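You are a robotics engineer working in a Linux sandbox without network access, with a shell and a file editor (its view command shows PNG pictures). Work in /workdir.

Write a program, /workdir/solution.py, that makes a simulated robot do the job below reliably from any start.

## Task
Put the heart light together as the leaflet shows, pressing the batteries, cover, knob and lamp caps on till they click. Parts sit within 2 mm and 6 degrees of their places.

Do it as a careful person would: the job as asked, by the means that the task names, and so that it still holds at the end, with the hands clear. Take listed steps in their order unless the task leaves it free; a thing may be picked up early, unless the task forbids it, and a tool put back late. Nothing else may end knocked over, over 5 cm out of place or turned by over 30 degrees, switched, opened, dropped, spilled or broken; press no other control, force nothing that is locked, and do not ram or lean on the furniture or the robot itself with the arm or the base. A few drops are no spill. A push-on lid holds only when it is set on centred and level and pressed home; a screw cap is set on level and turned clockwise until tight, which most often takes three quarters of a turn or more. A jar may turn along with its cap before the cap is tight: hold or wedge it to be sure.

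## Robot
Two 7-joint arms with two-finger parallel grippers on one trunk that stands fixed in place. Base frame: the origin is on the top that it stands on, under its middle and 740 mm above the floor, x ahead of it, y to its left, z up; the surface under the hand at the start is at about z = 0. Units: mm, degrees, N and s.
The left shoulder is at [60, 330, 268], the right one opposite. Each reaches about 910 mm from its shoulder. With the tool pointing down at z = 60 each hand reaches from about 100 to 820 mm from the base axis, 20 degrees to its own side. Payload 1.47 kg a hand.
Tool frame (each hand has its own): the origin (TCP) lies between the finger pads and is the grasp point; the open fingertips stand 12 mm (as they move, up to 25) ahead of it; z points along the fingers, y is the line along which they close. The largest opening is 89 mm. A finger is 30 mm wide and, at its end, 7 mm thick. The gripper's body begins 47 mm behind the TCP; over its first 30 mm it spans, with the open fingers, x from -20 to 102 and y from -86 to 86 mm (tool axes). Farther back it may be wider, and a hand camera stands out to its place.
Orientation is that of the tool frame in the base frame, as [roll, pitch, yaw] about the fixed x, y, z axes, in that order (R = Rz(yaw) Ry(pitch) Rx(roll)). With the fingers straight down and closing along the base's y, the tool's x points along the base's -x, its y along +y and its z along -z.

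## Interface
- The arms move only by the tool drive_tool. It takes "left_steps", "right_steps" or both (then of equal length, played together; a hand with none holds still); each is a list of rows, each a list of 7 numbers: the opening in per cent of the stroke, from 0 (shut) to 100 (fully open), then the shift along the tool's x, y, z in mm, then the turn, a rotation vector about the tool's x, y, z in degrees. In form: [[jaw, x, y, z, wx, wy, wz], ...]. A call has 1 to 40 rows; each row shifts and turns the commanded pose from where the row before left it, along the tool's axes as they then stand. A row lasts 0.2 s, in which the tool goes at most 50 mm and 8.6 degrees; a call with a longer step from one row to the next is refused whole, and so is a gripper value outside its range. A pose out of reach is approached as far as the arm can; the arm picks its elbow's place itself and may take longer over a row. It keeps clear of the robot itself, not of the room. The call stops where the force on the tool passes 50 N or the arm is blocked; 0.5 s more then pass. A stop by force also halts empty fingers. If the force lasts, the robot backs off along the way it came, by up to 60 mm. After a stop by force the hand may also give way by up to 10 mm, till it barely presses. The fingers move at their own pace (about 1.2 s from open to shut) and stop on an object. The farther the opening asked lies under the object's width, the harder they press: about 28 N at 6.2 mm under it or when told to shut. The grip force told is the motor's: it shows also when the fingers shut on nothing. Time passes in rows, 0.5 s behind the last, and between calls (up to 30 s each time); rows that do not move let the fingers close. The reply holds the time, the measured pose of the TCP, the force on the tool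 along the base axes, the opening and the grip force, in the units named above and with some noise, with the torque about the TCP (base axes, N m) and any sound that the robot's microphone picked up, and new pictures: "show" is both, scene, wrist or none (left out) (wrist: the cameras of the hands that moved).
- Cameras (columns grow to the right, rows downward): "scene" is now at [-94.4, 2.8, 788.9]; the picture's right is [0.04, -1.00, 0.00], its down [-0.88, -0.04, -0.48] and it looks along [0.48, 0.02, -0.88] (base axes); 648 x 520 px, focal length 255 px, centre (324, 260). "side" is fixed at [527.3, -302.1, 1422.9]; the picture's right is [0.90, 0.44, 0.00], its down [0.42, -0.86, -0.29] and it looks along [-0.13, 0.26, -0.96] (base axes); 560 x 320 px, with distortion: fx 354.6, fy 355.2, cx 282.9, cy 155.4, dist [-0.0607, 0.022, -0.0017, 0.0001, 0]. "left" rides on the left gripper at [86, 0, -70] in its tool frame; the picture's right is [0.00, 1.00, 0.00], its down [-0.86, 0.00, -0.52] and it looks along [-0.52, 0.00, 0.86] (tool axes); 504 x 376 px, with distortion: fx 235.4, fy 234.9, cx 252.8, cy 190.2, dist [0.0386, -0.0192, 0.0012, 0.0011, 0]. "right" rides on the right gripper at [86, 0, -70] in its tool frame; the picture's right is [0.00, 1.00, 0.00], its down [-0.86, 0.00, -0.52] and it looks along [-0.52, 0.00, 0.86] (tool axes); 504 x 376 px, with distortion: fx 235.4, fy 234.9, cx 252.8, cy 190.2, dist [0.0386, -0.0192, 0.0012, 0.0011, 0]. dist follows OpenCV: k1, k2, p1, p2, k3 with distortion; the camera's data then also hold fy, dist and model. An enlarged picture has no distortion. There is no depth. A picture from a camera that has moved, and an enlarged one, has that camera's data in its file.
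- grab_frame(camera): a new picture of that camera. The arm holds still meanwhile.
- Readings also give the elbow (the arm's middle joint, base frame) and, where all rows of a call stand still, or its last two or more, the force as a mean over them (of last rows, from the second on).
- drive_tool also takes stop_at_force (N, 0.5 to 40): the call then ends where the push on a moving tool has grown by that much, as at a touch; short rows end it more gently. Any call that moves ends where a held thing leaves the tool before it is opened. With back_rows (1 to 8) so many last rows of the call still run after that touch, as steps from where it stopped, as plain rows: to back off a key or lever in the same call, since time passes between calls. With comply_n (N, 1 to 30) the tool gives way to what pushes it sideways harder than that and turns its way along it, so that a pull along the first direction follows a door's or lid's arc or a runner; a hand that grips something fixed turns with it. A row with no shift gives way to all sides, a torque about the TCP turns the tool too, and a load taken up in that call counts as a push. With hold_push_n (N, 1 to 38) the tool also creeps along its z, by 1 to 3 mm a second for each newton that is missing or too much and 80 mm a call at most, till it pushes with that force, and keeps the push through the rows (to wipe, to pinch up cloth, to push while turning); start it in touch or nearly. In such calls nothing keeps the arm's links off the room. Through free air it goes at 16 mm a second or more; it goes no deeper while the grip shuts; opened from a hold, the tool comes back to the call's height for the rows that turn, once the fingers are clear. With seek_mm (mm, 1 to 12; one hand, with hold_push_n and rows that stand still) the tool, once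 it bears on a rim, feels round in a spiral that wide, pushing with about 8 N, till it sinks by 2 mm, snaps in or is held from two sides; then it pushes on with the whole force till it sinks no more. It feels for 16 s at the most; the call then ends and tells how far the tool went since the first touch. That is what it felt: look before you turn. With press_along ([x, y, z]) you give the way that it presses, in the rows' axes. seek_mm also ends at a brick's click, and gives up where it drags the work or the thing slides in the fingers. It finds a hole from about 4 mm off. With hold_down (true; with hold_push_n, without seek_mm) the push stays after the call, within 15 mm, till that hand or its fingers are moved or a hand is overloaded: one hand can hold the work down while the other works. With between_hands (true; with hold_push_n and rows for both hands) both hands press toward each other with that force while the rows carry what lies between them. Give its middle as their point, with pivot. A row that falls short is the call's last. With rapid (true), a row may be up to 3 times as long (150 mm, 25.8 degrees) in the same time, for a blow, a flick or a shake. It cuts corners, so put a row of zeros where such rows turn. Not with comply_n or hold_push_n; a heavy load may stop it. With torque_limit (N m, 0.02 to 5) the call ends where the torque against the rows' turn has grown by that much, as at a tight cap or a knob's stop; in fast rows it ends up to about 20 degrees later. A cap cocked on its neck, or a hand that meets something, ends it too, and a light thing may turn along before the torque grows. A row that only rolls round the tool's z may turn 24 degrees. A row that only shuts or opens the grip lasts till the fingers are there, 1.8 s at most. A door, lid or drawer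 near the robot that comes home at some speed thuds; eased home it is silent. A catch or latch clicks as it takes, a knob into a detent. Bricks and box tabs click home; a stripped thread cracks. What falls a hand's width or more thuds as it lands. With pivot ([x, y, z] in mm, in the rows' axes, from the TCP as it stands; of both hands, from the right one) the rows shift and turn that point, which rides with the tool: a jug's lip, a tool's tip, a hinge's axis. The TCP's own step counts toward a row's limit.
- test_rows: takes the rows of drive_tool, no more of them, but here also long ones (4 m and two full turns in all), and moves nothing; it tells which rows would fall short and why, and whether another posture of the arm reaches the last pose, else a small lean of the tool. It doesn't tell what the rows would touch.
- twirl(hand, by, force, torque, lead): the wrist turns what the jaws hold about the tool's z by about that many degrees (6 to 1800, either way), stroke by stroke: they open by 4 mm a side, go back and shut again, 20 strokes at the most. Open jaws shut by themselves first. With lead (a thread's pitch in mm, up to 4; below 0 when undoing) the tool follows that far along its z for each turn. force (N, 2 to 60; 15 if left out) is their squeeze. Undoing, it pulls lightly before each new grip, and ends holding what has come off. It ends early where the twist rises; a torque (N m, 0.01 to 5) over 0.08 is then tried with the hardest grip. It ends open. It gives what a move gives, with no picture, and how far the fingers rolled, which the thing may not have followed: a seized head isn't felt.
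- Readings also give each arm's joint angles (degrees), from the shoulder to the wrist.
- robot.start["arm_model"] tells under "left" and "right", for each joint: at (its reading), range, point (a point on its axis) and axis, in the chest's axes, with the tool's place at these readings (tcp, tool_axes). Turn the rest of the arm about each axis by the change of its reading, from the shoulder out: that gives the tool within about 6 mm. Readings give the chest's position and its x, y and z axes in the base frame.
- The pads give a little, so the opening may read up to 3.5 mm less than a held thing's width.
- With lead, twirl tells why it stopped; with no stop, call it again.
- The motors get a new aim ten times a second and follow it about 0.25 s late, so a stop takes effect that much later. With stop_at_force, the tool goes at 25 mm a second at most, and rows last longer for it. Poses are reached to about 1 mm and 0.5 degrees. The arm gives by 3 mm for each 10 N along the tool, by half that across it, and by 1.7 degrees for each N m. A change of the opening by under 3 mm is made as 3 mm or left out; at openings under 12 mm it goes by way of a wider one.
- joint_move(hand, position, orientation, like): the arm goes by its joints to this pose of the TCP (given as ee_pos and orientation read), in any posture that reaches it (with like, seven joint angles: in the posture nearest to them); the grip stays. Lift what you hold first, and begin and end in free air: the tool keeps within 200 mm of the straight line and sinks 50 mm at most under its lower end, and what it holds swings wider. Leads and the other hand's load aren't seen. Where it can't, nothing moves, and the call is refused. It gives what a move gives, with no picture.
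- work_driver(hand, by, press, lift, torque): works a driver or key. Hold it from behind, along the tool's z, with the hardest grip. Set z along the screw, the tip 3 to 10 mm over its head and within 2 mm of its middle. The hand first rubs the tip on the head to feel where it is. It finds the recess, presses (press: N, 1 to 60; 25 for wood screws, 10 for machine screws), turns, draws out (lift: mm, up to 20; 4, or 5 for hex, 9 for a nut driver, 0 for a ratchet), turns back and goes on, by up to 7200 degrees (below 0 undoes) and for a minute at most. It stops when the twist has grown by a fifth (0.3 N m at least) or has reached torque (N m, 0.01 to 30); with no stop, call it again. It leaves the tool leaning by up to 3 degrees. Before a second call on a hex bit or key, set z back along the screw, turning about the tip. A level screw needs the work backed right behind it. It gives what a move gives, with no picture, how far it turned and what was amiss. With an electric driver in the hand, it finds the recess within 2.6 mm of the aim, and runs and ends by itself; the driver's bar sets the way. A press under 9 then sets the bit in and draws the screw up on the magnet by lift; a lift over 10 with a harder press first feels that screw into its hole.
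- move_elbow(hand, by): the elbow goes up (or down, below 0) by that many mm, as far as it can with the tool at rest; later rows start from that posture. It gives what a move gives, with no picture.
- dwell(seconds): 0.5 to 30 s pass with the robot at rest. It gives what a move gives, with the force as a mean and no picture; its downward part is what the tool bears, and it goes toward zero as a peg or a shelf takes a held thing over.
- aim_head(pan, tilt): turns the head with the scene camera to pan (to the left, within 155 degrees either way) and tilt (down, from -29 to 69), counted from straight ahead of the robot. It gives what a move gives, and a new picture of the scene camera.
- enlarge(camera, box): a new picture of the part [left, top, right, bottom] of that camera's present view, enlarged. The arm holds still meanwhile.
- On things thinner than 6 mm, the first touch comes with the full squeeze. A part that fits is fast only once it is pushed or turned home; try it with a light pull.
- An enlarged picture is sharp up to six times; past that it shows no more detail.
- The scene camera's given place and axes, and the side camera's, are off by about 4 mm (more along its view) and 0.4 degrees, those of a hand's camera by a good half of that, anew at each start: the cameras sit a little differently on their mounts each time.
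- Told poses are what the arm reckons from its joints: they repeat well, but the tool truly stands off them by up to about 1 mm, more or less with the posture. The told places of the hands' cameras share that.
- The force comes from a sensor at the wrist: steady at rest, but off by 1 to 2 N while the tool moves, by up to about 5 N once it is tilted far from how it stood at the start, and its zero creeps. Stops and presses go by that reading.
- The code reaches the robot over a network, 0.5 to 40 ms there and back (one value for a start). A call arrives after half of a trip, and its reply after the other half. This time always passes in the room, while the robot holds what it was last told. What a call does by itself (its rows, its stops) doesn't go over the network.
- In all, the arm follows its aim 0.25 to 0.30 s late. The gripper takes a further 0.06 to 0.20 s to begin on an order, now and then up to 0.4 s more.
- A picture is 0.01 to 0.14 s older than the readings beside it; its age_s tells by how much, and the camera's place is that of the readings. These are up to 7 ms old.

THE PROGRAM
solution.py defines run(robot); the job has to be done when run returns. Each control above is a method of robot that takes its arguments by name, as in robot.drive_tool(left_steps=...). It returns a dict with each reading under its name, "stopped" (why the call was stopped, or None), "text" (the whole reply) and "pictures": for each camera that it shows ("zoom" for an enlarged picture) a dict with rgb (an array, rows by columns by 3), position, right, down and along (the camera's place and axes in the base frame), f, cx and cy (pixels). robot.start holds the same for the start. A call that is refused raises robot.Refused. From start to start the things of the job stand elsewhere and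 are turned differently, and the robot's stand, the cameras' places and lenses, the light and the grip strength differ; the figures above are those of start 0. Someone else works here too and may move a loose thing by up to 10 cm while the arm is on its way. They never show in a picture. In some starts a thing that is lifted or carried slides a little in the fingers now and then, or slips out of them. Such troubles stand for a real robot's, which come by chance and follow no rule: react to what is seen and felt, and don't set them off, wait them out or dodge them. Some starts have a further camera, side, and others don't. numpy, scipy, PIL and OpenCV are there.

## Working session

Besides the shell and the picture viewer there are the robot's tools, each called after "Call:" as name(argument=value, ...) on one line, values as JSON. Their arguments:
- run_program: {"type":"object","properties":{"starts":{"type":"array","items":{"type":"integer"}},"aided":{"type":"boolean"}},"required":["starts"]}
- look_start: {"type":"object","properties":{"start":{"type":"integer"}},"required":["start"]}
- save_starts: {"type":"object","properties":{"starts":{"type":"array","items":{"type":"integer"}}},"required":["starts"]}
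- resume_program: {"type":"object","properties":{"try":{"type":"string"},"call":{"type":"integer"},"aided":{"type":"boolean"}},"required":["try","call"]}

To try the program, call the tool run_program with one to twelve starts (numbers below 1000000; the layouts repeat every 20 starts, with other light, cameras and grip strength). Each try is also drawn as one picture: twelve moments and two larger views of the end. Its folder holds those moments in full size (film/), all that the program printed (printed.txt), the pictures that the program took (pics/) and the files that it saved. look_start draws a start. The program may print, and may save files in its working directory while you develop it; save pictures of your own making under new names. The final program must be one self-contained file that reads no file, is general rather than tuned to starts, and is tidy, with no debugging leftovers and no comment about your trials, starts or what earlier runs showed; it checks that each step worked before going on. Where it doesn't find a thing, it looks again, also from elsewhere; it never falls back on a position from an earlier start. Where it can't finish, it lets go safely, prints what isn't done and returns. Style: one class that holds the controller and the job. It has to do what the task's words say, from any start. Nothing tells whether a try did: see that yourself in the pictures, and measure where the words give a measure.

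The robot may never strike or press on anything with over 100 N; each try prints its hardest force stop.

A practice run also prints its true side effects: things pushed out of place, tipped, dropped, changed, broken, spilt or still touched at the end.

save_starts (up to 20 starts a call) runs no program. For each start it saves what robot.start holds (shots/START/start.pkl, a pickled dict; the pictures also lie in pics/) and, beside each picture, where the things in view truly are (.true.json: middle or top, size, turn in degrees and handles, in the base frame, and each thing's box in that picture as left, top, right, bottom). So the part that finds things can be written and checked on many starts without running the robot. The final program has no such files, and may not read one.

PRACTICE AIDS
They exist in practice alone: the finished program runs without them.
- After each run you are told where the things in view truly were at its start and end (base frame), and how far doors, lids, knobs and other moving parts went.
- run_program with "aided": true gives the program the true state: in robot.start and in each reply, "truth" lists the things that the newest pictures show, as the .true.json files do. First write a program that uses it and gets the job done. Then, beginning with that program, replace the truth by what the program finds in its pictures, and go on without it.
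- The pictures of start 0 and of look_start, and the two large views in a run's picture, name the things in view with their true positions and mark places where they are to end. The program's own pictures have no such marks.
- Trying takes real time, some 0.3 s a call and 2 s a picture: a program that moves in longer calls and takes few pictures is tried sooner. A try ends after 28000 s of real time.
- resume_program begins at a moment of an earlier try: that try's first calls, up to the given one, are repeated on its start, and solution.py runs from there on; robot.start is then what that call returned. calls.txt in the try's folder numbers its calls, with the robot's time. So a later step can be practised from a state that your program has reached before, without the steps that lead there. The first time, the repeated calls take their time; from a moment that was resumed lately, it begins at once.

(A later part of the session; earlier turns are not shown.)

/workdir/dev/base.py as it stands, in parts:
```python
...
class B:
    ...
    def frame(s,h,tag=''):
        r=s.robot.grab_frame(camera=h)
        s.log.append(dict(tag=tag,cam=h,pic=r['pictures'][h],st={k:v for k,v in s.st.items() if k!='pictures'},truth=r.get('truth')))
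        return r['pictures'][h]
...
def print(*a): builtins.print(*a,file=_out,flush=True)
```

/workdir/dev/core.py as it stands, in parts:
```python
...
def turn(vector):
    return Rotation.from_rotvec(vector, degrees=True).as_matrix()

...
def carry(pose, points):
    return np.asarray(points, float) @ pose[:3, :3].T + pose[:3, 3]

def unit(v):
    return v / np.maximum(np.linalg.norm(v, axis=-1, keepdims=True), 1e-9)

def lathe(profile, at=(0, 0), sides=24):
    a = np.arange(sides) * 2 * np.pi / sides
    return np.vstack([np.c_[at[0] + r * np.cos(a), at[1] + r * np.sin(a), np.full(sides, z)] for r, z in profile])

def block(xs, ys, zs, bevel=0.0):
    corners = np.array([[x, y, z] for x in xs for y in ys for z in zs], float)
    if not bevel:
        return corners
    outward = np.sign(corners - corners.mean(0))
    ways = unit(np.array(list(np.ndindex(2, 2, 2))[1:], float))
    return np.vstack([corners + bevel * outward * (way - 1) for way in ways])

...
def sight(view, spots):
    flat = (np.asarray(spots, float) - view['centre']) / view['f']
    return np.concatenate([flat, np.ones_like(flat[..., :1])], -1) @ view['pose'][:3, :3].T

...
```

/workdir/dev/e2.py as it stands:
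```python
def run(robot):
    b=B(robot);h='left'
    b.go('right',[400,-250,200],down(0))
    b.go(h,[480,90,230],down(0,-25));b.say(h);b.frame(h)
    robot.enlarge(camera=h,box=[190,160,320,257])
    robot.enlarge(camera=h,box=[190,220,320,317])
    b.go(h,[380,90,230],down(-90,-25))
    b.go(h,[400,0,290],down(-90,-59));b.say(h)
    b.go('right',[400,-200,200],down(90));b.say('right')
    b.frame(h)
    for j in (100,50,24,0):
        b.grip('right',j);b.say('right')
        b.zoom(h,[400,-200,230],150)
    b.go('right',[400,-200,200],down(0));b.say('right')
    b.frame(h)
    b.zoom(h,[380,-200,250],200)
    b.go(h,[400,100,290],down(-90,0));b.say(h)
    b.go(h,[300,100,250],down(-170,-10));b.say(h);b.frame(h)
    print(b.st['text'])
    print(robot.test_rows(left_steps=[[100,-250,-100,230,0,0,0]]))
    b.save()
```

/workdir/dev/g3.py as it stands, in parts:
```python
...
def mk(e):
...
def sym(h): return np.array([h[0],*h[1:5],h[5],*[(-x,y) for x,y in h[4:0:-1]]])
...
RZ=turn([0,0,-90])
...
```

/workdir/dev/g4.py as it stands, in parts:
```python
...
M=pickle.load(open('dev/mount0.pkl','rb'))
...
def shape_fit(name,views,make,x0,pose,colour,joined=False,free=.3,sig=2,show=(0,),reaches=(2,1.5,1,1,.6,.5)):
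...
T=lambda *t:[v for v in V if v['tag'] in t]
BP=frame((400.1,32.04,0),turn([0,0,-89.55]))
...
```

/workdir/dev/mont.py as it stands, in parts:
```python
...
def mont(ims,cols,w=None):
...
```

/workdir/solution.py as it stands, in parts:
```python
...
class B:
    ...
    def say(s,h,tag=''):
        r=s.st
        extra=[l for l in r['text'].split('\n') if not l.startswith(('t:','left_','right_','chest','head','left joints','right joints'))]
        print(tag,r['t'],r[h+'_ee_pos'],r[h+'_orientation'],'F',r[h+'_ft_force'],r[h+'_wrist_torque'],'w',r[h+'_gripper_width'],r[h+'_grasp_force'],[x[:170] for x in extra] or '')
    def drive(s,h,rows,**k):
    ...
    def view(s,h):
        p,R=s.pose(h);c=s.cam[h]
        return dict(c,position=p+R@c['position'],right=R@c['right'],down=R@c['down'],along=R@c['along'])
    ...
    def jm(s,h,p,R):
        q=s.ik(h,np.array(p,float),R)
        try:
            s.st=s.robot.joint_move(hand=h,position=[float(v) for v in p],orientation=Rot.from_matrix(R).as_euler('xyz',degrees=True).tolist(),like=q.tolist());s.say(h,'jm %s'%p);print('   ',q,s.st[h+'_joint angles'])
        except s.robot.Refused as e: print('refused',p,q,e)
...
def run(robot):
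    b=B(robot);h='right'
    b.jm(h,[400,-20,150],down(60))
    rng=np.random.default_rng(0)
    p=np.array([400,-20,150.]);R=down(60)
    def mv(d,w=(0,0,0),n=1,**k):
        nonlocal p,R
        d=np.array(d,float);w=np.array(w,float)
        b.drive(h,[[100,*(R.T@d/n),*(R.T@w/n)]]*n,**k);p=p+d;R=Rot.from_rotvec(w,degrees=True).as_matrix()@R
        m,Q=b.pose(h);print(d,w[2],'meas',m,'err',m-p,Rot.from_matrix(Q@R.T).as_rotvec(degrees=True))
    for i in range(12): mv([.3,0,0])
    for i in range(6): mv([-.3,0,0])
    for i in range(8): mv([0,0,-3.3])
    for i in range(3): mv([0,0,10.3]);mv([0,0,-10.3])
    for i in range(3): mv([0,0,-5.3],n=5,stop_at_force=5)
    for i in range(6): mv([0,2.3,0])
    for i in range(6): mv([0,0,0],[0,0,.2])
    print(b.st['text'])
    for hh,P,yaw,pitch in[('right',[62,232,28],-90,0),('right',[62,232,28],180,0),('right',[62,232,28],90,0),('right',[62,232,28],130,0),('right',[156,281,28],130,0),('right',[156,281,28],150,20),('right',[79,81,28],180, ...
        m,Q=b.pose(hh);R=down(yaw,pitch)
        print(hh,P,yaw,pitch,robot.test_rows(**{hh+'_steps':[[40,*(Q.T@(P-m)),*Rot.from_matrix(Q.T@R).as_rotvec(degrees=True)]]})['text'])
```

```bash
cd /workdir; rm -f v/*.png
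cat > dev/g5.py <<'E'
from g4 import *
import g4
V+= [mk(dict(e,tag='6'+e['tag'])) for e in pickle.load(open('runs/006_start0/log.pkl','rb'))]
for v in V: v['pose']=v['told']@M[v['cam']]
x=shape_fit('holder',T('holder','r3_1','r3_5'),lambda x:[block((-x[0],x[0]),(x[1],x[2]),(22,x[3]),.5),block((-x[0],-x[4]),(x[1],x[2]),(24,x[5]),.7),block((x[4],x[0]),(x[1],x[2]),(24,x[5]),.7)]+[lathe([(4,22),(4,37),(2.9,40),(1.4,42)],p) for p in sym(H)],[26,-19,27,25,23,36],BP,'white',True,.3,show=(3,5),reaches=(3,2,1.5,1,.6,.5))
shape_fit('shaft',T('shaft')[1:3]+T('shaft')[4:]+T('r3_2'),lambda x:[lathe([(x[2],x[3])],(0,0),6)[:,[1,0,2]]+[x[0],x[1],0],lathe([(3,24),(3,x[4]-2),(1.8,x[4])],x[:2])],[88,-78,8,24,34],BP,'white',True,.1,show=(2,),reaches=(3,2,1.5,1,.6,.5))
shape_fit('cap',T('r3_10')+T('6cap')[:1],lambda x:[lathe([(x[4],0),(x[4],x[0]),(x[1],x[2]),(x[3],20)],x[5:7],sides=48)],[12,9,17,5.5,10.4,0,0],frame((299,-304,6)),'yellow',free=.05)
shape_fit('knob',T('r3_8','6knob'),lambda x:[lathe([(x[2],0),(x[2],x[0]),(x[1],16)],x[3:5],sides=48)],[12,9.5,11,0,0],frame((480,-365,6)),'black',free=.1,show=(1,))
def cov(x):
    o=np.array([[sx*(x[0]-a),sy*(x[1]-b),z] for sx in(-1,1) for sy in(-1,1) for a,b in((0,x[3]),(x[3],0)) for z in(0,x[2])]);return [o@turn([0,0,x[4]]).T+[x[5],x[6],0]]
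shape_fit('cover',T('r3_9','6cover'),cov,[29.5,26.5,21,2,0,0,0],frame((345,-377,6),RZ),'pink',free=.1,show=(2,))
def tri(obs):
    A=np.zeros((3,3));b=np.zeros(3)
    for v,u in obs:
        d=unit(sight(v,np.array(u,float)));P=np.eye(3)-np.outer(d,d);A+=P;b+=P@v['pose'][:3,3]
    return np.linalg.solve(A,b)
def onz(v,u,z):
    d=sight(v,np.array(u,float));o=v['pose'][:3,3];return o+d*(z-o[2])/d[2]
a,c=T('r3_1')[0],T('r3_5')[0];I=np.linalg.inv(BP)
for ua,uc in(((160,86),(386,115)),((165,157),(303,120)),((168,209),(236,123)),((172,268),(153,126)),((346,85),(379,267))): print('post',carry(I,tri([(a,ua),(c,uc)])))
for u in((143,79),(177,93),(329,78),(364,92)):print(carry(I,onz(a,u,31.5)))
st=pickle.load(open('shots/0/start.pkl','rb'))
S={k:mk(dict(pic=p,cam=k,tag='')) for k,p in st['pictures'].items()}
print('leaf foot',onz(S['scene'],(245,208),0),onz(S['left'],(192,154),0),onz(S['right'],(252,213),0),'top',tri([(S['scene'],(232,121)),(S['left'],(167,364))]))
print('mast',onz(S['scene'],(326,326),0),onz(S['side'],(205,133),0),tri([(S['scene'],(326,327)),(S['side'],(215,137))]),tri([(S['scene'],(320,400)),(S['side'],(150,60))]))
# finger corners, from the knob-in-hand view
e=[e for e in pickle.load(open('runs/006_start0/log.pkl','rb')) if e['tag']=='knobside'][0];v=T('6knobside')[0]
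TT=frame(e['st']['right_ee_pos'],Rotation.from_euler('xyz',e['st']['right_orientation'],degrees=True).as_matrix())
w=dict(v,pose=np.linalg.inv(TT)@v['pose'])
def onx(u,x):
    d=sight(w,np.array(u,float));o=w['pose'][:3,3];return o+d*(x-o[0])/d[0]
print([onx(u,x) for u,x in(((120,121),13),((355,122),13),((78,172),8),((397,173),8),((165,128),12),((169,110),0),((307,110),0),((236,216),9))])
cv2.imwrite('v/a.png',mont(ims,3,420))
E
python3 dev/g5.py
```

```text
holder [ 25.87 -17.38  28.38  26.06  22.84  34.88] shift [ 0.12 -0.16 -0.45] 0.17
shaft [ 87.95 -78.28   8.07  23.52  33.8 ] shift [ 0.33 -0.    0.42] 0.08
cap [10.29  9.38 14.74  4.94 10.42  0.37 -0.26] shift [ 0.    0.19 -0.46] 0.32
knob [12.09  9.3  10.78  0.72 -0.17] shift [ 0.02 -0.04 -0.31] 0.38
cover [29.29 26.3  19.08  1.84 -0.14  0.23  0.97] shift [-0.16 -0.05 -0.17] 0.18
post [ 15.8  -13.72  29.61]
post [15.7   0.57 29.97]
post [15.76 12.11 30.04]
post [15.78 26.52 29.83]
post [-15.87 -13.68  29.51]
[ 18.31 -16.09  31.5 ]
[ 12.76 -13.37  31.5 ]
[-12.79 -16.06  31.5 ]
[-18.78 -13.35  31.5 ]
leaf foot [556.34 342.21   0.  ] [557.82 328.06   0.  ] [572.19 -87.31   0.  ] top [700.14 340.17 269.08]
mast [103.26   3.48   0.  ] [ 1.37 20.11  0.  ] [78.31  3.11 88.38] [-87.02  21.95 491.68]
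[array([ 13.  , -17.37,  26.87]), array([13.  , 17.52, 26.91]), array([  8.  , -24.15,  18.95]), array([ 8.  , 24.29, 19.06]), array([ 12.  , -10.74,  25.84]), array([  0.  , -10.82,  28.27]), array([ 0.  , 10.89, 28.39]), array([ 9.  , -0.11, 12.49])]
```

View /workdir/v/a.png

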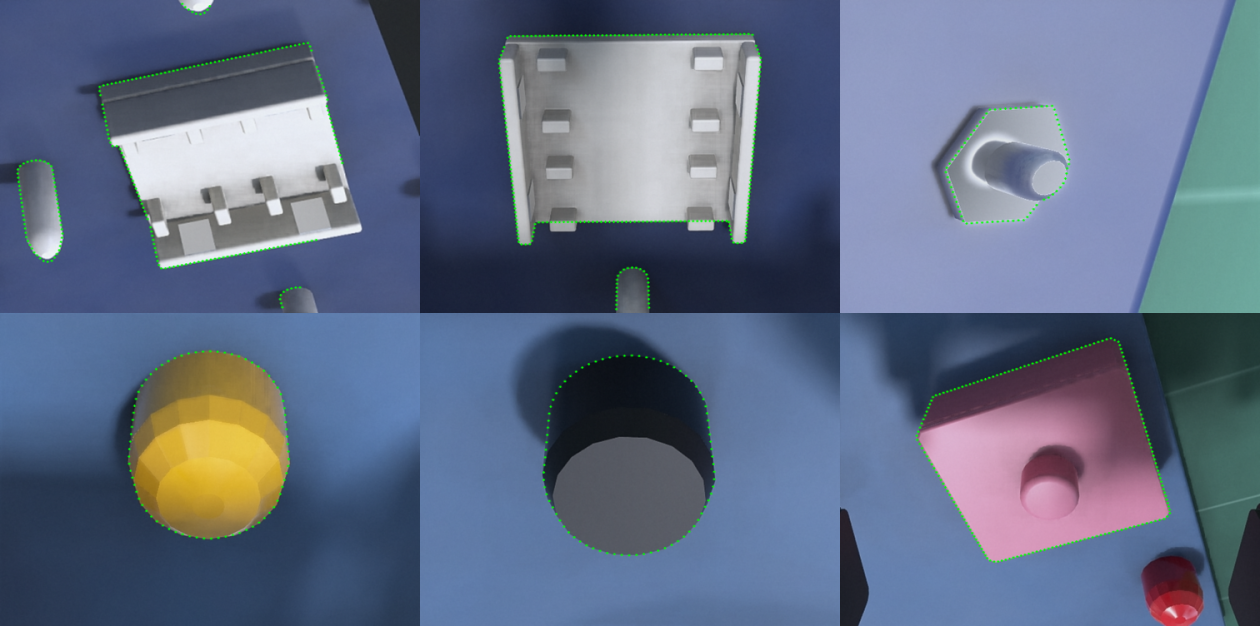

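```bash
cd /workdir; df -h . | tail -1
cat > main.py <<'E'
"""Puts the heart light together as its leaflet shows.

Parts are found by colour, measured by fitting their outlines to enlarged hand camera pictures,
measured again in the fingers right above their seats, set in by touch and pressed till they click.
Lengths are in mm, angles in degrees, forces in N; a pose is a 4 x 4 matrix.
"""
from types import SimpleNamespace as Record

import cv2
import numpy as np
from numpy.linalg import inv, norm
from scipy.ndimage import distance_transform_edt, gaussian_filter1d
from scipy.optimize import least_squares
from scipy.spatial.transform import Rotation


# ---------------------------------------------------------------- geometry

def turn(vector):
    return Rotation.from_rotvec(vector, degrees=True).as_matrix()


def turn_of(matrix):
    return Rotation.from_matrix(matrix[:3, :3]).as_rotvec(degrees=True)


def frame(place=(0, 0, 0), axes=np.eye(3)):
    pose = np.eye(4)
    pose[:3, :3], pose[:3, 3] = axes, place
    return pose


def spin(angle):
    return frame(axes=turn([0, 0, angle]))


def raised(pose, by):
    return frame((0, 0, by)) @ pose


def backed(tool, by):
    return tool @ frame((0, 0, -by))


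def carry(pose, points):
    return np.asarray(points, float) @ pose[:3, :3].T + pose[:3, 3]


def unit(vectors):
    return vectors / np.maximum(norm(vectors, axis=-1, keepdims=True), 1e-9)


def wrap(angle):
    return (angle + 180) % 360 - 180


def bearing(vector):
    return np.degrees(np.arctan2(vector[1], vector[0]))


def angle_between(a, b):
    return np.degrees(np.arctan2(norm(np.cross(a, b)), np.dot(a, b)))


def apart(a, b):
    """Distance and angle between two poses."""
    return norm(a[:3, 3] - b[:3, 3]), norm(turn_of(inv(a) @ b))


def between(a, b, share):
    return frame(a[:3, 3] + share * (b[:3, 3] - a[:3, 3]), a[:3, :3] @ turn(share * turn_of(inv(a) @ b)))


def axes_from(z, near_x):
    """Axes with that z, and x as near to near_x as can be."""
    y = unit(np.cross(z, np.asarray(near_x) + (1e-4, 2e-4, 3e-4)))
    return np.c_[np.cross(y, z), y, z]


def pointing_down(heading, pitch=0.0):
    """Tool axes with the camera's side toward heading; a positive pitch lowers the camera."""
    return turn([0, 0, heading]) @ turn([0, pitch, 0]) @ np.diag([1.0, -1.0, -1.0])


def lathe(profile, at=(0, 0), sides=24):
    """Corners of a round body from its (radius, height) pairs."""
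    a = np.arange(sides) * 2 * np.pi / sides
    return np.vstack([np.c_[at[0] + r * np.cos(a), at[1] + r * np.sin(a), np.full(sides, z)] for r, z in profile])


def lattice(xs, ys, zs):
    return np.array([[x, y, z] for x in xs for y in ys for z in zs], float)


def rounded_block(xs, ys, zs, radius):
    corners = lattice(xs, ys, zs)
    outward = np.sign(corners - corners.mean(0))
    return np.vstack([corners + radius * outward * (way - 1) for way in unit(lattice((0, 1), (0, 1), (0, 1))[1:])])


def heart_line(offset):
    """The line that runs by offset outside the row of lamps, anticlockwise from the tip."""
    tip = np.radians(np.linspace(-90, -42, 3))
    start = offset * np.c_[np.cos(tip), np.sin(tip)] if offset > 0 else np.array([[0, offset / 0.669]])
    end = np.degrees(np.arccos(-39.8 / (43.7 + offset))) if offset > 0 else 155
    arc = np.radians(np.linspace(-42, end, 20))
    lobe = (39.8, 31.6) + (43.6 + offset) * np.c_[np.cos(arc), np.sin(arc)]
    half = np.vstack([start + (0, -77.7), lobe] + ([(-0.4 * offset, 49.6 + 0.95 * offset)] if offset < 0 else []))
    whole = np.vstack([half, half[:0:-1] * (-1, 1)])
    return np.c_[whole, np.zeros(len(whole))]


# ---------------------------------------------------------------- the kit
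# The board's x points to the knob's side and its y to the heart's lobes; z = 0 is its underside.

def feature(colour, shapes, solid=True):
    """Something with an outline to look for: convex bodies, or flat loops with the material on their left."""
    return Record(colour=colour, shapes=shapes, solid=solid)


def small_part(form, colour, bodies, **sizes):
    return Record(form=form, colour=colour, bodies=bodies, outline=feature(colour, bodies), **sizes)


def card_heart(colour, width):
    outer, inner = heart_line(width / 2), heart_line(-width / 2)
    holes = [lathe([(4.9, 0)], lamp, 8)[::-1] for lamp in LAMPS]
    return Record(form='heart', colour=colour, bodies=[outer, inner], width=width, depth=4.5, least_depth=3.0,
                  entry=20, caught=8, outline=feature(colour, [outer, inner[::-1]] + holes, solid=False))


def lamp_cap(colour):
    body = lathe([(10.4, -10), (10.4, 1), (9.3, 5.3), (6.4, 8.6), (2.5, 10)])
    return small_part('round', colour, [body], width=21, hold=-2, depth=4.0, least_depth=2.0, entry=10, caught=5, top=10)


UP = np.array([0.0, 0.0, 1.0])
MAT_TOP, BOARD_TOP = 6.0, 22.0
HALF_OF_LAMPS = [(35.8, -37.94, 'white'), (71.6, 1.8, 'yellow'), (78.54, 51.55, 'white'), (39.77, 75.41, 'yellow')]
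LAMPS = {(0, -77.7): 'red', (0, 49.57): 'red', **{(s * x, y): c for x, y, c in HALF_OF_LAMPS for s in (1, -1)}}
SLAB = rounded_block((-115, 115), (-105, 105), (0, BOARD_TOP), 4.5)
HOLDER = [rounded_block((-26, 26), (-17.3, 28.7), (22, 25), 0.6),
          rounded_block((-26, -23), (-17.3, 28.7), (24, 35), 0.7),
          rounded_block((23, 26), (-17.3, 28.7), (24, 35), 0.7)]
SHAFT = [lathe([(8.05, 24)], sides=6)[:, [1, 0, 2]] + (88, -77.8, 0), lathe([(3, 24), (3, 32), (1.8, 34)], (88, -77.8))]
COVER = [np.vstack([lattice((-29.3, 29.3), (-24.5, 24.5), (-10, 9)), lattice((-27.5, 27.5), (-26.3, 26.3), (-10, 9))]),
         lathe([(8, 9), (8, 18.5), (6.5, 20)])]
BATTERY = lathe([(4.75, -21.55), (5.2, -21.05), (5.2, 21.05), (4.75, 21.55)])[:, [2, 0, 1]]  # its nub is at +x

# width: between the pads; hold: the height on the part's axis where it is held; depth, least_depth: how far
# the fingertips reach past that place; entry: how far above its seat it first meets the board's fittings;
# caught: how far above its seat it can no longer fall off; top: the height at which it is pressed.
KINDS = {
    'battery': small_part('battery', 'orange', [BATTERY], width=10.5, hold=0, depth=3.0, least_depth=1.8,
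                          entry=10, caught=5, top=5.25),
    'red heart': card_heart('red', 34),
    'silver heart': card_heart('white', 24),
    'cover': small_part('cover', 'pink', COVER, width=16, hold=15, depth=4.0, least_depth=1.0,
                        entry=13, caught=6, top=20),
    'knob': small_part('round', 'black', [lathe([(10.85, -8), (10.85, 4), (9.35, 8)])], width=22, hold=0,
                       depth=4.5, least_depth=2.0, entry=10, caught=6, top=8),
    **{colour + ' cap': lamp_cap(colour) for colour in ('red', 'white', 'yellow')},
}

# The leaflet's steps in their order: each part with its seat on the board.
STEPS = [('battery', (-0.4, 18.7, 30.25)), ('battery', (-0.4, -7.3, 30.25)),
         ('red heart', (0, 0, 27)), ('silver heart', (0, 0, 32)), ('cover', (0, 5.7, 32)), ('knob', (88, -77.8, 32))]
STEPS += [(colour + ' cap', (*lamp, 42)) for colour in ('red', 'white', 'yellow') for lamp in LAMPS if LAMPS[lamp] == colour]


# ---------------------------------------------------------------- the robot's shape

SIDES = {'left': 1, 'right': -1}
SHOULDERS = {hand: np.array([60.0, 330.0 * side, 268.0]) for hand, side in SIDES.items()}
COLUMNS = np.array([(60, 330), (60, -330), (0, 0)], float)  # the arms' bases and the head's mast
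FULL_OPENING = 88.8
TRAVEL_HEIGHT = 100.0


def fingertip(opening):
    """How far the fingertips stand ahead of the TCP."""
    return np.sqrt(55 ** 2 - ((opening - 18) / 2) ** 2) - 30


def finger_bodies(opening):
    """Convex bodies that hold all that the hand camera sees of the fingers."""
    tip, pad = fingertip(opening), opening / 2
    one = [lattice((-15.5, 15.5), (pad + 0.2, pad + 7.5), (tip - 42, tip + 2)),
           lattice((-10, 10), (pad + 5, pad + 14.5), (tip - 42, tip - 5)),
           np.vstack([lattice((-20, 20), (pad - 1, pad + 19), (tip - 37,)),
                      lattice((-20, 20), (min(pad - 1, 12), pad + 55), (tip - 66,))])]
    return one + [body * (1, -1, 1) for body in one]


def hand_points(*openings):
    """Points on the hand's skin as it passes through these openings."""
    half = [lattice((-30, 0, 30), (0, 25, 52), (-47,)), lattice((-38, 0, 38), (0, 52), (-110, -170)),
            lattice((-62,), (0, 20), (-80, -120)), lathe([(48, -240)], sides=8)]
    half += [lattice((x,), (0, 16), (z,)) for x, z in ((75, -75), (86, -68), (98, -61), (105, -73), (112, -85))]
    for opening in openings:
        tip, pad = fingertip(opening), opening / 2
        half += [lattice(np.linspace(-15, 15, 9), pad + np.array([0.5, 3.7, 7]), (tip,)),
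                 lattice((-15, 15), (pad, pad + 7), tip - np.array([5, 10, 20, 35])),
                 lattice((-9, -3, 3, 9), (pad + 10, pad + 13.5), (tip - 6,))]
        half += [lattice((-14, 0, 14), (pad + out,), (tip - back,)) for out, back in ((18, 38), (30, 52), (44, 66))]
    points = np.vstack(half)
    return np.vstack([points, points * (1, -1, 1)])


def wrist_angle(hand, tool):
    """The camera's heading, counted from the way the arm points; the wrist's stop lies at 180."""
    level = turn(unit(np.cross(tool[:3, 2], -UP)) * angle_between(tool[:3, 2], -UP)) @ tool[:3, 0]
    return wrap(bearing(level) - bearing(backed(tool, 200)[:3, 3] - SHOULDERS[hand]))


def within_reach(hand, tool):
    """A quick estimate that sorts out hopeless poses before the robot is asked."""
    flange = backed(tool, 247)[:3, 3] - SHOULDERS[hand]
    wrist = flange - 76 * unit(flange - tool[:3, 2] * (flange @ tool[:3, 2]))
    return 160 < norm(wrist) < 635 and abs(wrist_angle(hand, tool)) < 160


# ---------------------------------------------------------------- pictures

def pixels(view, points):
    local = (np.asarray(points, float) - view.pose[:3, 3]) @ view.pose[:3, :3]
    return view.centre + view.f * local[..., :2] / np.maximum(local[..., 2:], 1.0)


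def distance_ahead(view, points):
    return (np.asarray(points, float) - view.pose[:3, 3]) @ view.pose[:3, 2]


def sight(view, spots):
    flat = (np.asarray(spots, float) - view.centre) / view.f
    return np.concatenate([flat, np.ones_like(flat[..., :1])], -1) @ view.pose[:3, :3].T


def seen_at_height(view, points, height):
    """Where the lines of sight through these points cross that height."""
    eye = view.pose[:3, 3]
    rays = np.asarray(points, float) - eye
    return eye + rays * (height - eye[2]) / np.minimum(rays[..., 2:], -0.1 * norm(rays, axis=-1, keepdims=True))


def colours_at(view, spots):
    return cv2.remap(view.rgb, np.float32(spots), None, cv2.INTER_LINEAR, borderMode=cv2.BORDER_REPLICATE)


def hull_order(spots):
    return cv2.convexHull(np.float32(spots), clockwise=True, returnPoints=False).ravel()


def covered(spots, corners, margin):
    """Which spots lie within margin of the corners' convex hull."""
    if np.any(spots.min(0) > corners.max(0) + margin) or np.any(spots.max(0) < corners.min(0) - margin):
        return np.zeros(len(spots), bool)
    hull = corners[hull_order(corners)]
    outward = unit(np.roll(hull, -1, 0) - hull)[:, ::-1] * (-1, 1)
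    return (spots @ outward.T - (hull * outward).sum(1)).max(1) < margin


def disc(radius):
    return np.uint8(np.hypot(*np.mgrid[-radius:radius + 1, -radius:radius + 1]) <= radius + 0.45)


def opened(mask, radius):
    return cv2.morphologyEx(np.uint8(mask), cv2.MORPH_OPEN, disc(radius)) > 0


def closed(mask, radius):
    return cv2.morphologyEx(np.uint8(mask), cv2.MORPH_CLOSE, disc(radius)) > 0


def blobs(mask, least):
    """The (row, column) cells of each patch of at least that many cells."""
    count, labels, stats, _ = cv2.connectedComponentsWithStats(np.uint8(mask))
    return [np.argwhere(labels == k) for k in range(1, count) if stats[k, cv2.CC_STAT_AREA] >= least]


def colour_masks(rgb):
    hue, saturation, value = cv2.split(cv2.cvtColor(rgb, cv2.COLOR_RGB2HSV))
    red, green, blue = cv2.split(rgb)
    cool = (np.maximum(green, blue) - red) / (value + 5)
    bluish = (cool > 0.25) & (hue > 190) & (hue < 260)
    return {'red': ((hue > 345) | (hue < 11)) & (saturation > 0.35),
            'orange': (hue >= 11) & (hue < 35) & (saturation > 0.48),
            'yellow': (hue >= 35) & (hue < 68) & (saturation > 0.36),
            'pink': (hue > 295) & (hue <= 345) & (saturation > 0.17),
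            'grey': (saturation < 0.3) & ~((hue > 110) & (hue < 190) & (saturation > 0.16)),
            'table': (cool > 0.16) & (hue > 110) & (hue <= 190),
            'mat': bluish & (hue < 222.5) & (cool > 0.3),
            'navy': bluish & (hue >= 222.5)}


def tint(colour, rgb):
    """A measure that is higher on a thing of that colour than on whatever lies round it."""
    red, green, blue = rgb[..., 0], rgb[..., 1], rgb[..., 2]
    if colour in ('red', 'pink'):
        return red - green
    if colour in ('yellow', 'orange'):
        return 0.7 * (red - blue)
    if colour == 'white':
        return 1.5 * red - 0.8 * np.maximum(green, blue) - 2 * np.maximum(red - green - 10, 0)
    if colour == 'black':
        return 1.5 * red - 2 * np.maximum(green, blue)
    return 1.2 * red + 0.5 * blue - 1.8 * green


def sample_loop(loop, spots, spacing):
    """Evenly spaced points of a closed line, and its outward normals in the picture."""
    sides = np.roll(spots, -1, 0) - spots
    lengths = norm(sides, axis=1) + 1e-9
    ends = np.cumsum(lengths)
    count = int(np.clip(ends[-1] / spacing, 12, 400))
    at = (np.arange(count) + 0.5) * ends[-1] / count
    side = np.searchsorted(ends, at)
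    share = 1 - (ends[side] - at) / lengths[side]
    points = loop[side] + share[:, None] * (np.roll(loop, -1, 0) - loop)[side]
    return points, (sides[side] / lengths[side, None])[:, ::-1] * (-1, 1)


def contour(view, pose, outline):
    """The points of a thing that make its visible outline in this view, and the outline's normals."""
    spacing = max(4.0, view.f / max(distance_ahead(view, pose[:3, 3]), 60))
    drawn = [pixels(view, carry(pose, shape)) for shape in outline.shapes]
    points, normals = [], []
    for shape, spots in zip(outline.shapes, drawn):
        order = hull_order(spots) if outline.solid else slice(None)
        found, outward = sample_loop(shape[order], spots[order], spacing)
        keep = np.ones(len(found), bool)
        if outline.solid:
            at = pixels(view, carry(pose, found))
            for other in drawn:
                if other is not spots:
                    keep &= ~covered(at, other, 0.5)
        points.append(found[keep])
        normals.append(outward[keep])
    points, normals = np.vstack(points), np.vstack(normals)
    placed = carry(pose, points)
    spots, ahead = pixels(view, placed), distance_ahead(view, placed)
    keep = np.all((spots > 4) & (spots < np.array(view.rgb.shape[1::-1]) - 5), 1) & (ahead > 20)
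    for body in view.screens:
        if keep.any():
            keep &= ~(covered(spots, pixels(view, body), 2.0) & (ahead > distance_ahead(view, body).min()))
    return points[keep], normals[keep]


def match_edges(view, pose, outline, reach):
    """Finds the picture's edges within reach of the outline; each gives a plane that its point must lie in."""
    points, normals = contour(view, pose, outline)
    if not len(points):
        return None
    placed = carry(pose, points)
    spots, scale = pixels(view, placed), view.f / distance_ahead(view, placed)
    span = np.maximum(reach * scale, 2.0)[:, None]
    step = np.maximum(span[:, 0] / 14, 0.5)
    offsets = step[:, None] * np.arange(-18, 19)
    along = normals[:, ::-1] * (1, -1)
    grid = spots[:, None] + offsets[..., None] * normals[:, None]
    profile = np.mean([colours_at(view, grid + aside * along[:, None]) for aside in (-1.3, 0, 1.3)], 0)
    fall = -gaussian_filter1d(tint(outline.colour, profile), 1.4, axis=1, order=1)
    if reach <= 1:
        change = norm(gaussian_filter1d(profile, 1.4, axis=1, order=1), axis=2)
        fall = np.minimum(fall + 0.5 * change, 4 * fall)
    peak = (fall >= np.roll(fall, 1, 1)) & (fall > np.roll(fall, -1, 1)) & (abs(offsets) <= span)
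    score = np.where(peak, fall * (1 - 0.5 * (offsets / span) ** 2), 0)
    rows, best = np.arange(len(points)), np.clip(score.argmax(1), 1, 35)
    before, top, after = (fall[rows, best + k] for k in (-1, 0, 1))
    fraction = np.clip(0.5 * (after - before) / np.maximum(2 * top - before - after, 1e-6), -1, 1)
    edge = spots + (offsets[rows, best] + step * fraction)[:, None] * normals
    planes = unit(np.cross(sight(view, edge), sight(view, edge + along)))
    return dict(points=points, planes=planes, levels=planes @ view.pose[:3, 3],
                trust=np.clip((score[rows, best] - 0.7) / 2, 0, 1), noise=np.hypot(0.13, 0.35 / scale))


def misses(edges, pose):
    return (carry(pose, edges.points) * edges.planes).sum(1) - edges.levels


def fit(views, outlines, guess, slack, reaches=(4, 2, 1, 0.6), axes=np.eye(3)):
    """Moves a thing from guess till its outlines lie on the pictures' edges.

    slack is how far it may be expected to shift along, and turn about, the given axes.
    The result's score is the share of the outline that found its edge.
    """
    pose, edges = guess, None
    pull = np.kron(np.eye(2), axes.T) / np.asarray(slack, float)[:, None]
    for reach in reaches:
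        found = [match_edges(view, pose, outline, reach) for view in views for outline in outlines]
        found = [match for match in found if match]
        if not found:
            return Record(pose=guess, score=0.0, edges=None)
        edges = Record(**{key: np.concatenate([match[key] for match in found]) for key in found[0]})
        for leniency in (0.6, 0.4, 0.25, 0.15):
            miss = misses(edges, pose)
            spread = np.maximum(leniency * reach, 1.5 * edges.noise)
            weight = edges.trust / np.sqrt(1 + (miss / spread) ** 4) / (2 * spread)
            slopes = np.c_[edges.planes, np.radians(np.cross(edges.points @ pose[:3, :3].T, edges.planes))]
            away = np.r_[pose[:3, 3] - guess[:3, 3], turn_of(pose[:3, :3] @ guess[:3, :3].T)]
            move = np.linalg.lstsq(np.vstack([slopes * weight[:, None], pull]),
                                   -np.r_[miss * weight, pull @ away], rcond=None)[0]
            pose = frame(pose[:3, 3] + move[:3], turn(move[3:]) @ pose[:3, :3])
    score = np.mean(edges.trust / (1 + (misses(edges, pose) / (2 * edges.noise)) ** 4))
    return Record(pose=pose, score=float(score) * min(1, len(edges.trust) / 20), edges=edges)


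def best_of(fits, enough=2.0):
    best = Record(pose=None, score=0.0, edges=None)
    for result in fits:
        if result.score > best.score:
            best = result
        if best.score >= enough:
            break
    return best


# ---------------------------------------------------------------- the table as a map of 1 mm cells

MAP_CORNER, MAP_SHAPE = np.array([-100, -850]), (850, 1700)


def map_cells(points):
    cells = np.clip(np.rint(np.asarray(points)[..., :2] - MAP_CORNER), 0, np.array(MAP_SHAPE) - 1).astype(int)
    return cells[..., 0], cells[..., 1]


def draw(image, corner, loops, value, convex=True):
    """Fills the outlines of these points, seen from above, into a map that begins at corner."""
    loops = [np.int32(np.rint(16 * (loop[:, :2] - corner)))[:, ::-1].copy() for loop in loops]
    for group in ([[cv2.convexHull(loop)] for loop in loops] if convex else [loops]):
        cv2.fillPoly(image, group, float(value), shift=4)
    return image


def top_view(view, height):
    """The picture redrawn on the map's cells, as if all that it shows lay at that height."""
    rows, columns = view.rgb.shape[:2]
    rim = view.pose[:3, 3] + sight(view, lattice((0, columns), (0, rows), (0,))[:, :2])
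    xs, ys = map_cells(seen_at_height(view, rim, height))
    window = np.s_[xs.min():xs.max() + 1, ys.min():ys.max() + 1]
    places = np.moveaxis(np.mgrid[window], 0, -1) + MAP_CORNER
    points = np.dstack([places, np.full(places.shape[:2], height)])
    spots = np.float32(np.clip(pixels(view, points), -9, 2000))
    clear = np.zeros((rows, columns), np.uint8)
    clear[3:-3, 3:-3] = 1
    draw(clear, (0, 0), [pixels(view, body)[:, ::-1] for body in view.screens], 0)
    seen = cv2.remap(cv2.erode(clear, disc(2)), spots, None, cv2.INTER_NEAREST) > 0
    seen &= unit(view.pose[:3, 3] - points)[..., 2] > 0.5
    rgb = cv2.GaussianBlur(colours_at(view, spots), (0, 0), 0.7)
    masks = {name: mask & seen for name, mask in colour_masks(rgb).items()}
    return Record(view=view, height=height, window=window, corner=places[0, 0], seen=seen, rgb=rgb, masks=masks)


def search_shape(top, colour, loops, step, count):
    """The poses at which a flat shape best covers that colour in a top view."""
    small = cv2.resize(np.pad(np.float32(top.masks[colour]) - 0.5 * top.seen, 180).astype(np.float32),
                       None, fx=1 / 3, fy=1 / 3, interpolation=cv2.INTER_AREA)
    found = []
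    for angle in range(0, 360, step):
        shape = draw(np.zeros((115, 115), np.float32), (-57, -57), [carry(spin(angle), loop) / 3 for loop in loops],
                     1, convex=False)
        _, score, _, at = cv2.minMaxLoc(cv2.matchTemplate(small, 2 * shape - cv2.dilate(shape, disc(4)), cv2.TM_CCORR))
        place = top.corner + 3 * (np.array(at[::-1]) + 57) + 1 - 180
        found.append((score, frame((*place, top.height)) @ spin(angle)))
    peaks = [entry for k, entry in enumerate(found) if entry[0] >= max(found[k - 1][0], found[(k + 1) % len(found)][0])]
    return [pose for _, pose in sorted(peaks, key=lambda entry: -entry[0])[:count]]

E
cat > dev/wrap.py <<'E'


# ======== DEV WRAPPER ========
import pickle as _pk, time as _time, traceback as _tb
np.set_printoptions(precision=2,suppress=True,linewidth=200)
_out=None
def log(*a):
    print(*a,file=_out,flush=True)
def _p(P):
    return 'None' if P is None else '%s h%.1f t%.1f'%(np.round(P[:3,3],2),bearing(P[:3,0]),angle_between(P[:3,2],UP))
def _f(x):
    if isinstance(x,np.ndarray): return _p(x) if x.shape==(4,4) else (str(np.round(x,1)) if x.size<7 else 'arr')
    if isinstance(x,Record): return '<'+' '.join('%s=%s'%(k,_f(v)) for k,v in vars(x).items() if k in('name','pose','score','hand','tool','direct','n','cost','held','grip'))+'>'
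    if isinstance(x,(list,tuple)): return '['+', '.join(_f(v) for v in x[:3])+(' ..%d'%len(x) if len(x)>3 else '')+']'
    if isinstance(x,float): return '%.2f'%x
    return str(x)[:60]
class _Proxy:
    def __init__(s,r):
        s.r=r;s.start=r.start;s.Refused=r.Refused;s.calls=[];s.truth=r.start.get('truth');s.n=0
    def __getattr__(s,name):
        def call(**k):
            s.n+=1
            try: r=getattr(s.r,name)(**k)
            except s.r.Refused as e:
                s.calls.append((name,k,str(e)));log('      #%d'%s.n,name,'REFUSED',e);raise
            rec=dict(r);rec['pictures']={c:dict(p,rgb=cv2.imencode('.png',p['rgb'])[1]) for c,p in r.get('pictures',{}).items()}
            s.calls.append((name,k,rec))
            if r.get('truth'): s.truth=r['truth']
            h=k.get('hand') or ('left' if 'left_steps' in k else 'right')
            if 't' in r:
                ex=[l[:230] for l in r['text'].split('\n') if not l.startswith(('t:','left_','right_','chest','head','left joints','right joints'))]
                ex=[l.replace("the force on the tool changed by as much as was asked; the commanded pose now lies on the row's line, as far along as the tool got",'TOUCH') for l in ex]
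                log('      #%d'%s.n,r['t'],name[:5],h[0],{a:b for a,b in k.items() if a in('stop_at_force','hold_push_n','seek_mm','comply_n')} or '',r[h+'_ee_pos'],r[h+'_orientation'],'F',r[h+'_ft_force'],'w',r[h+'_gripper_width'],r[h+'_grasp_force'],'q',[int(q) for q in r[h+'_joint angles']],ex or '')
            elif name=='test_rows' and 'every row' not in r['text']: log('      #%d'%s.n,'test',r['text'][:200])
            return r
        return call
_depth=[0]
def _trace(cls,names):
    for n in names:
        if not hasattr(cls,n): continue
        def mk(n,fn):
            def w(self,*a,**k):
                r=fn(self,*a,**k)
                if n=='look': r.n=self.robot.n
                else: log(' *',n,' '.join(_f(x) for x in a),'->',_f(r))
                if n in('survey',):
                    for p in self.loose: log('     loose',_f(p))
                return r
            return w
        setattr(cls,n,mk(n,getattr(cls,n)))
_trace(HeartLight,'look survey calibrate find_board measure_board measure_part measure_held pick choose_grasp set_aside lower insert press mount is_seated nub_seen holds_fast'.split())
def _job(robot): HeartLight(robot).assemble()
def run(robot):
    global _out
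    if not hasattr(robot,'offline'): _out=open('out.txt','w')
    p=_Proxy(robot);t0=_time.time();c0=_time.process_time()
    try: _job(p)
    except Exception: log(_tb.format_exc());raise
    finally:
        log('real',_time.time()-t0,'cpu',_time.process_time()-c0)
        if _out: _pk.dump((robot.start,p.calls),open('calls.pkl','wb'))
E
sed -i "s/if not hasattr(robot,'offline')/if type(robot).__name__!='Replay'/" dev/wrap.py
cat > dev/mk.sh <<'E'
#!/bin/sh
cd /workdir; cat main.py dev/wrap.py "$@" > solution.py; python3 -m py_compile solution.py; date
E
chmod +x dev/mk.sh
```

```text
/dev/vda        252G  1.6G   80G   2% /
```

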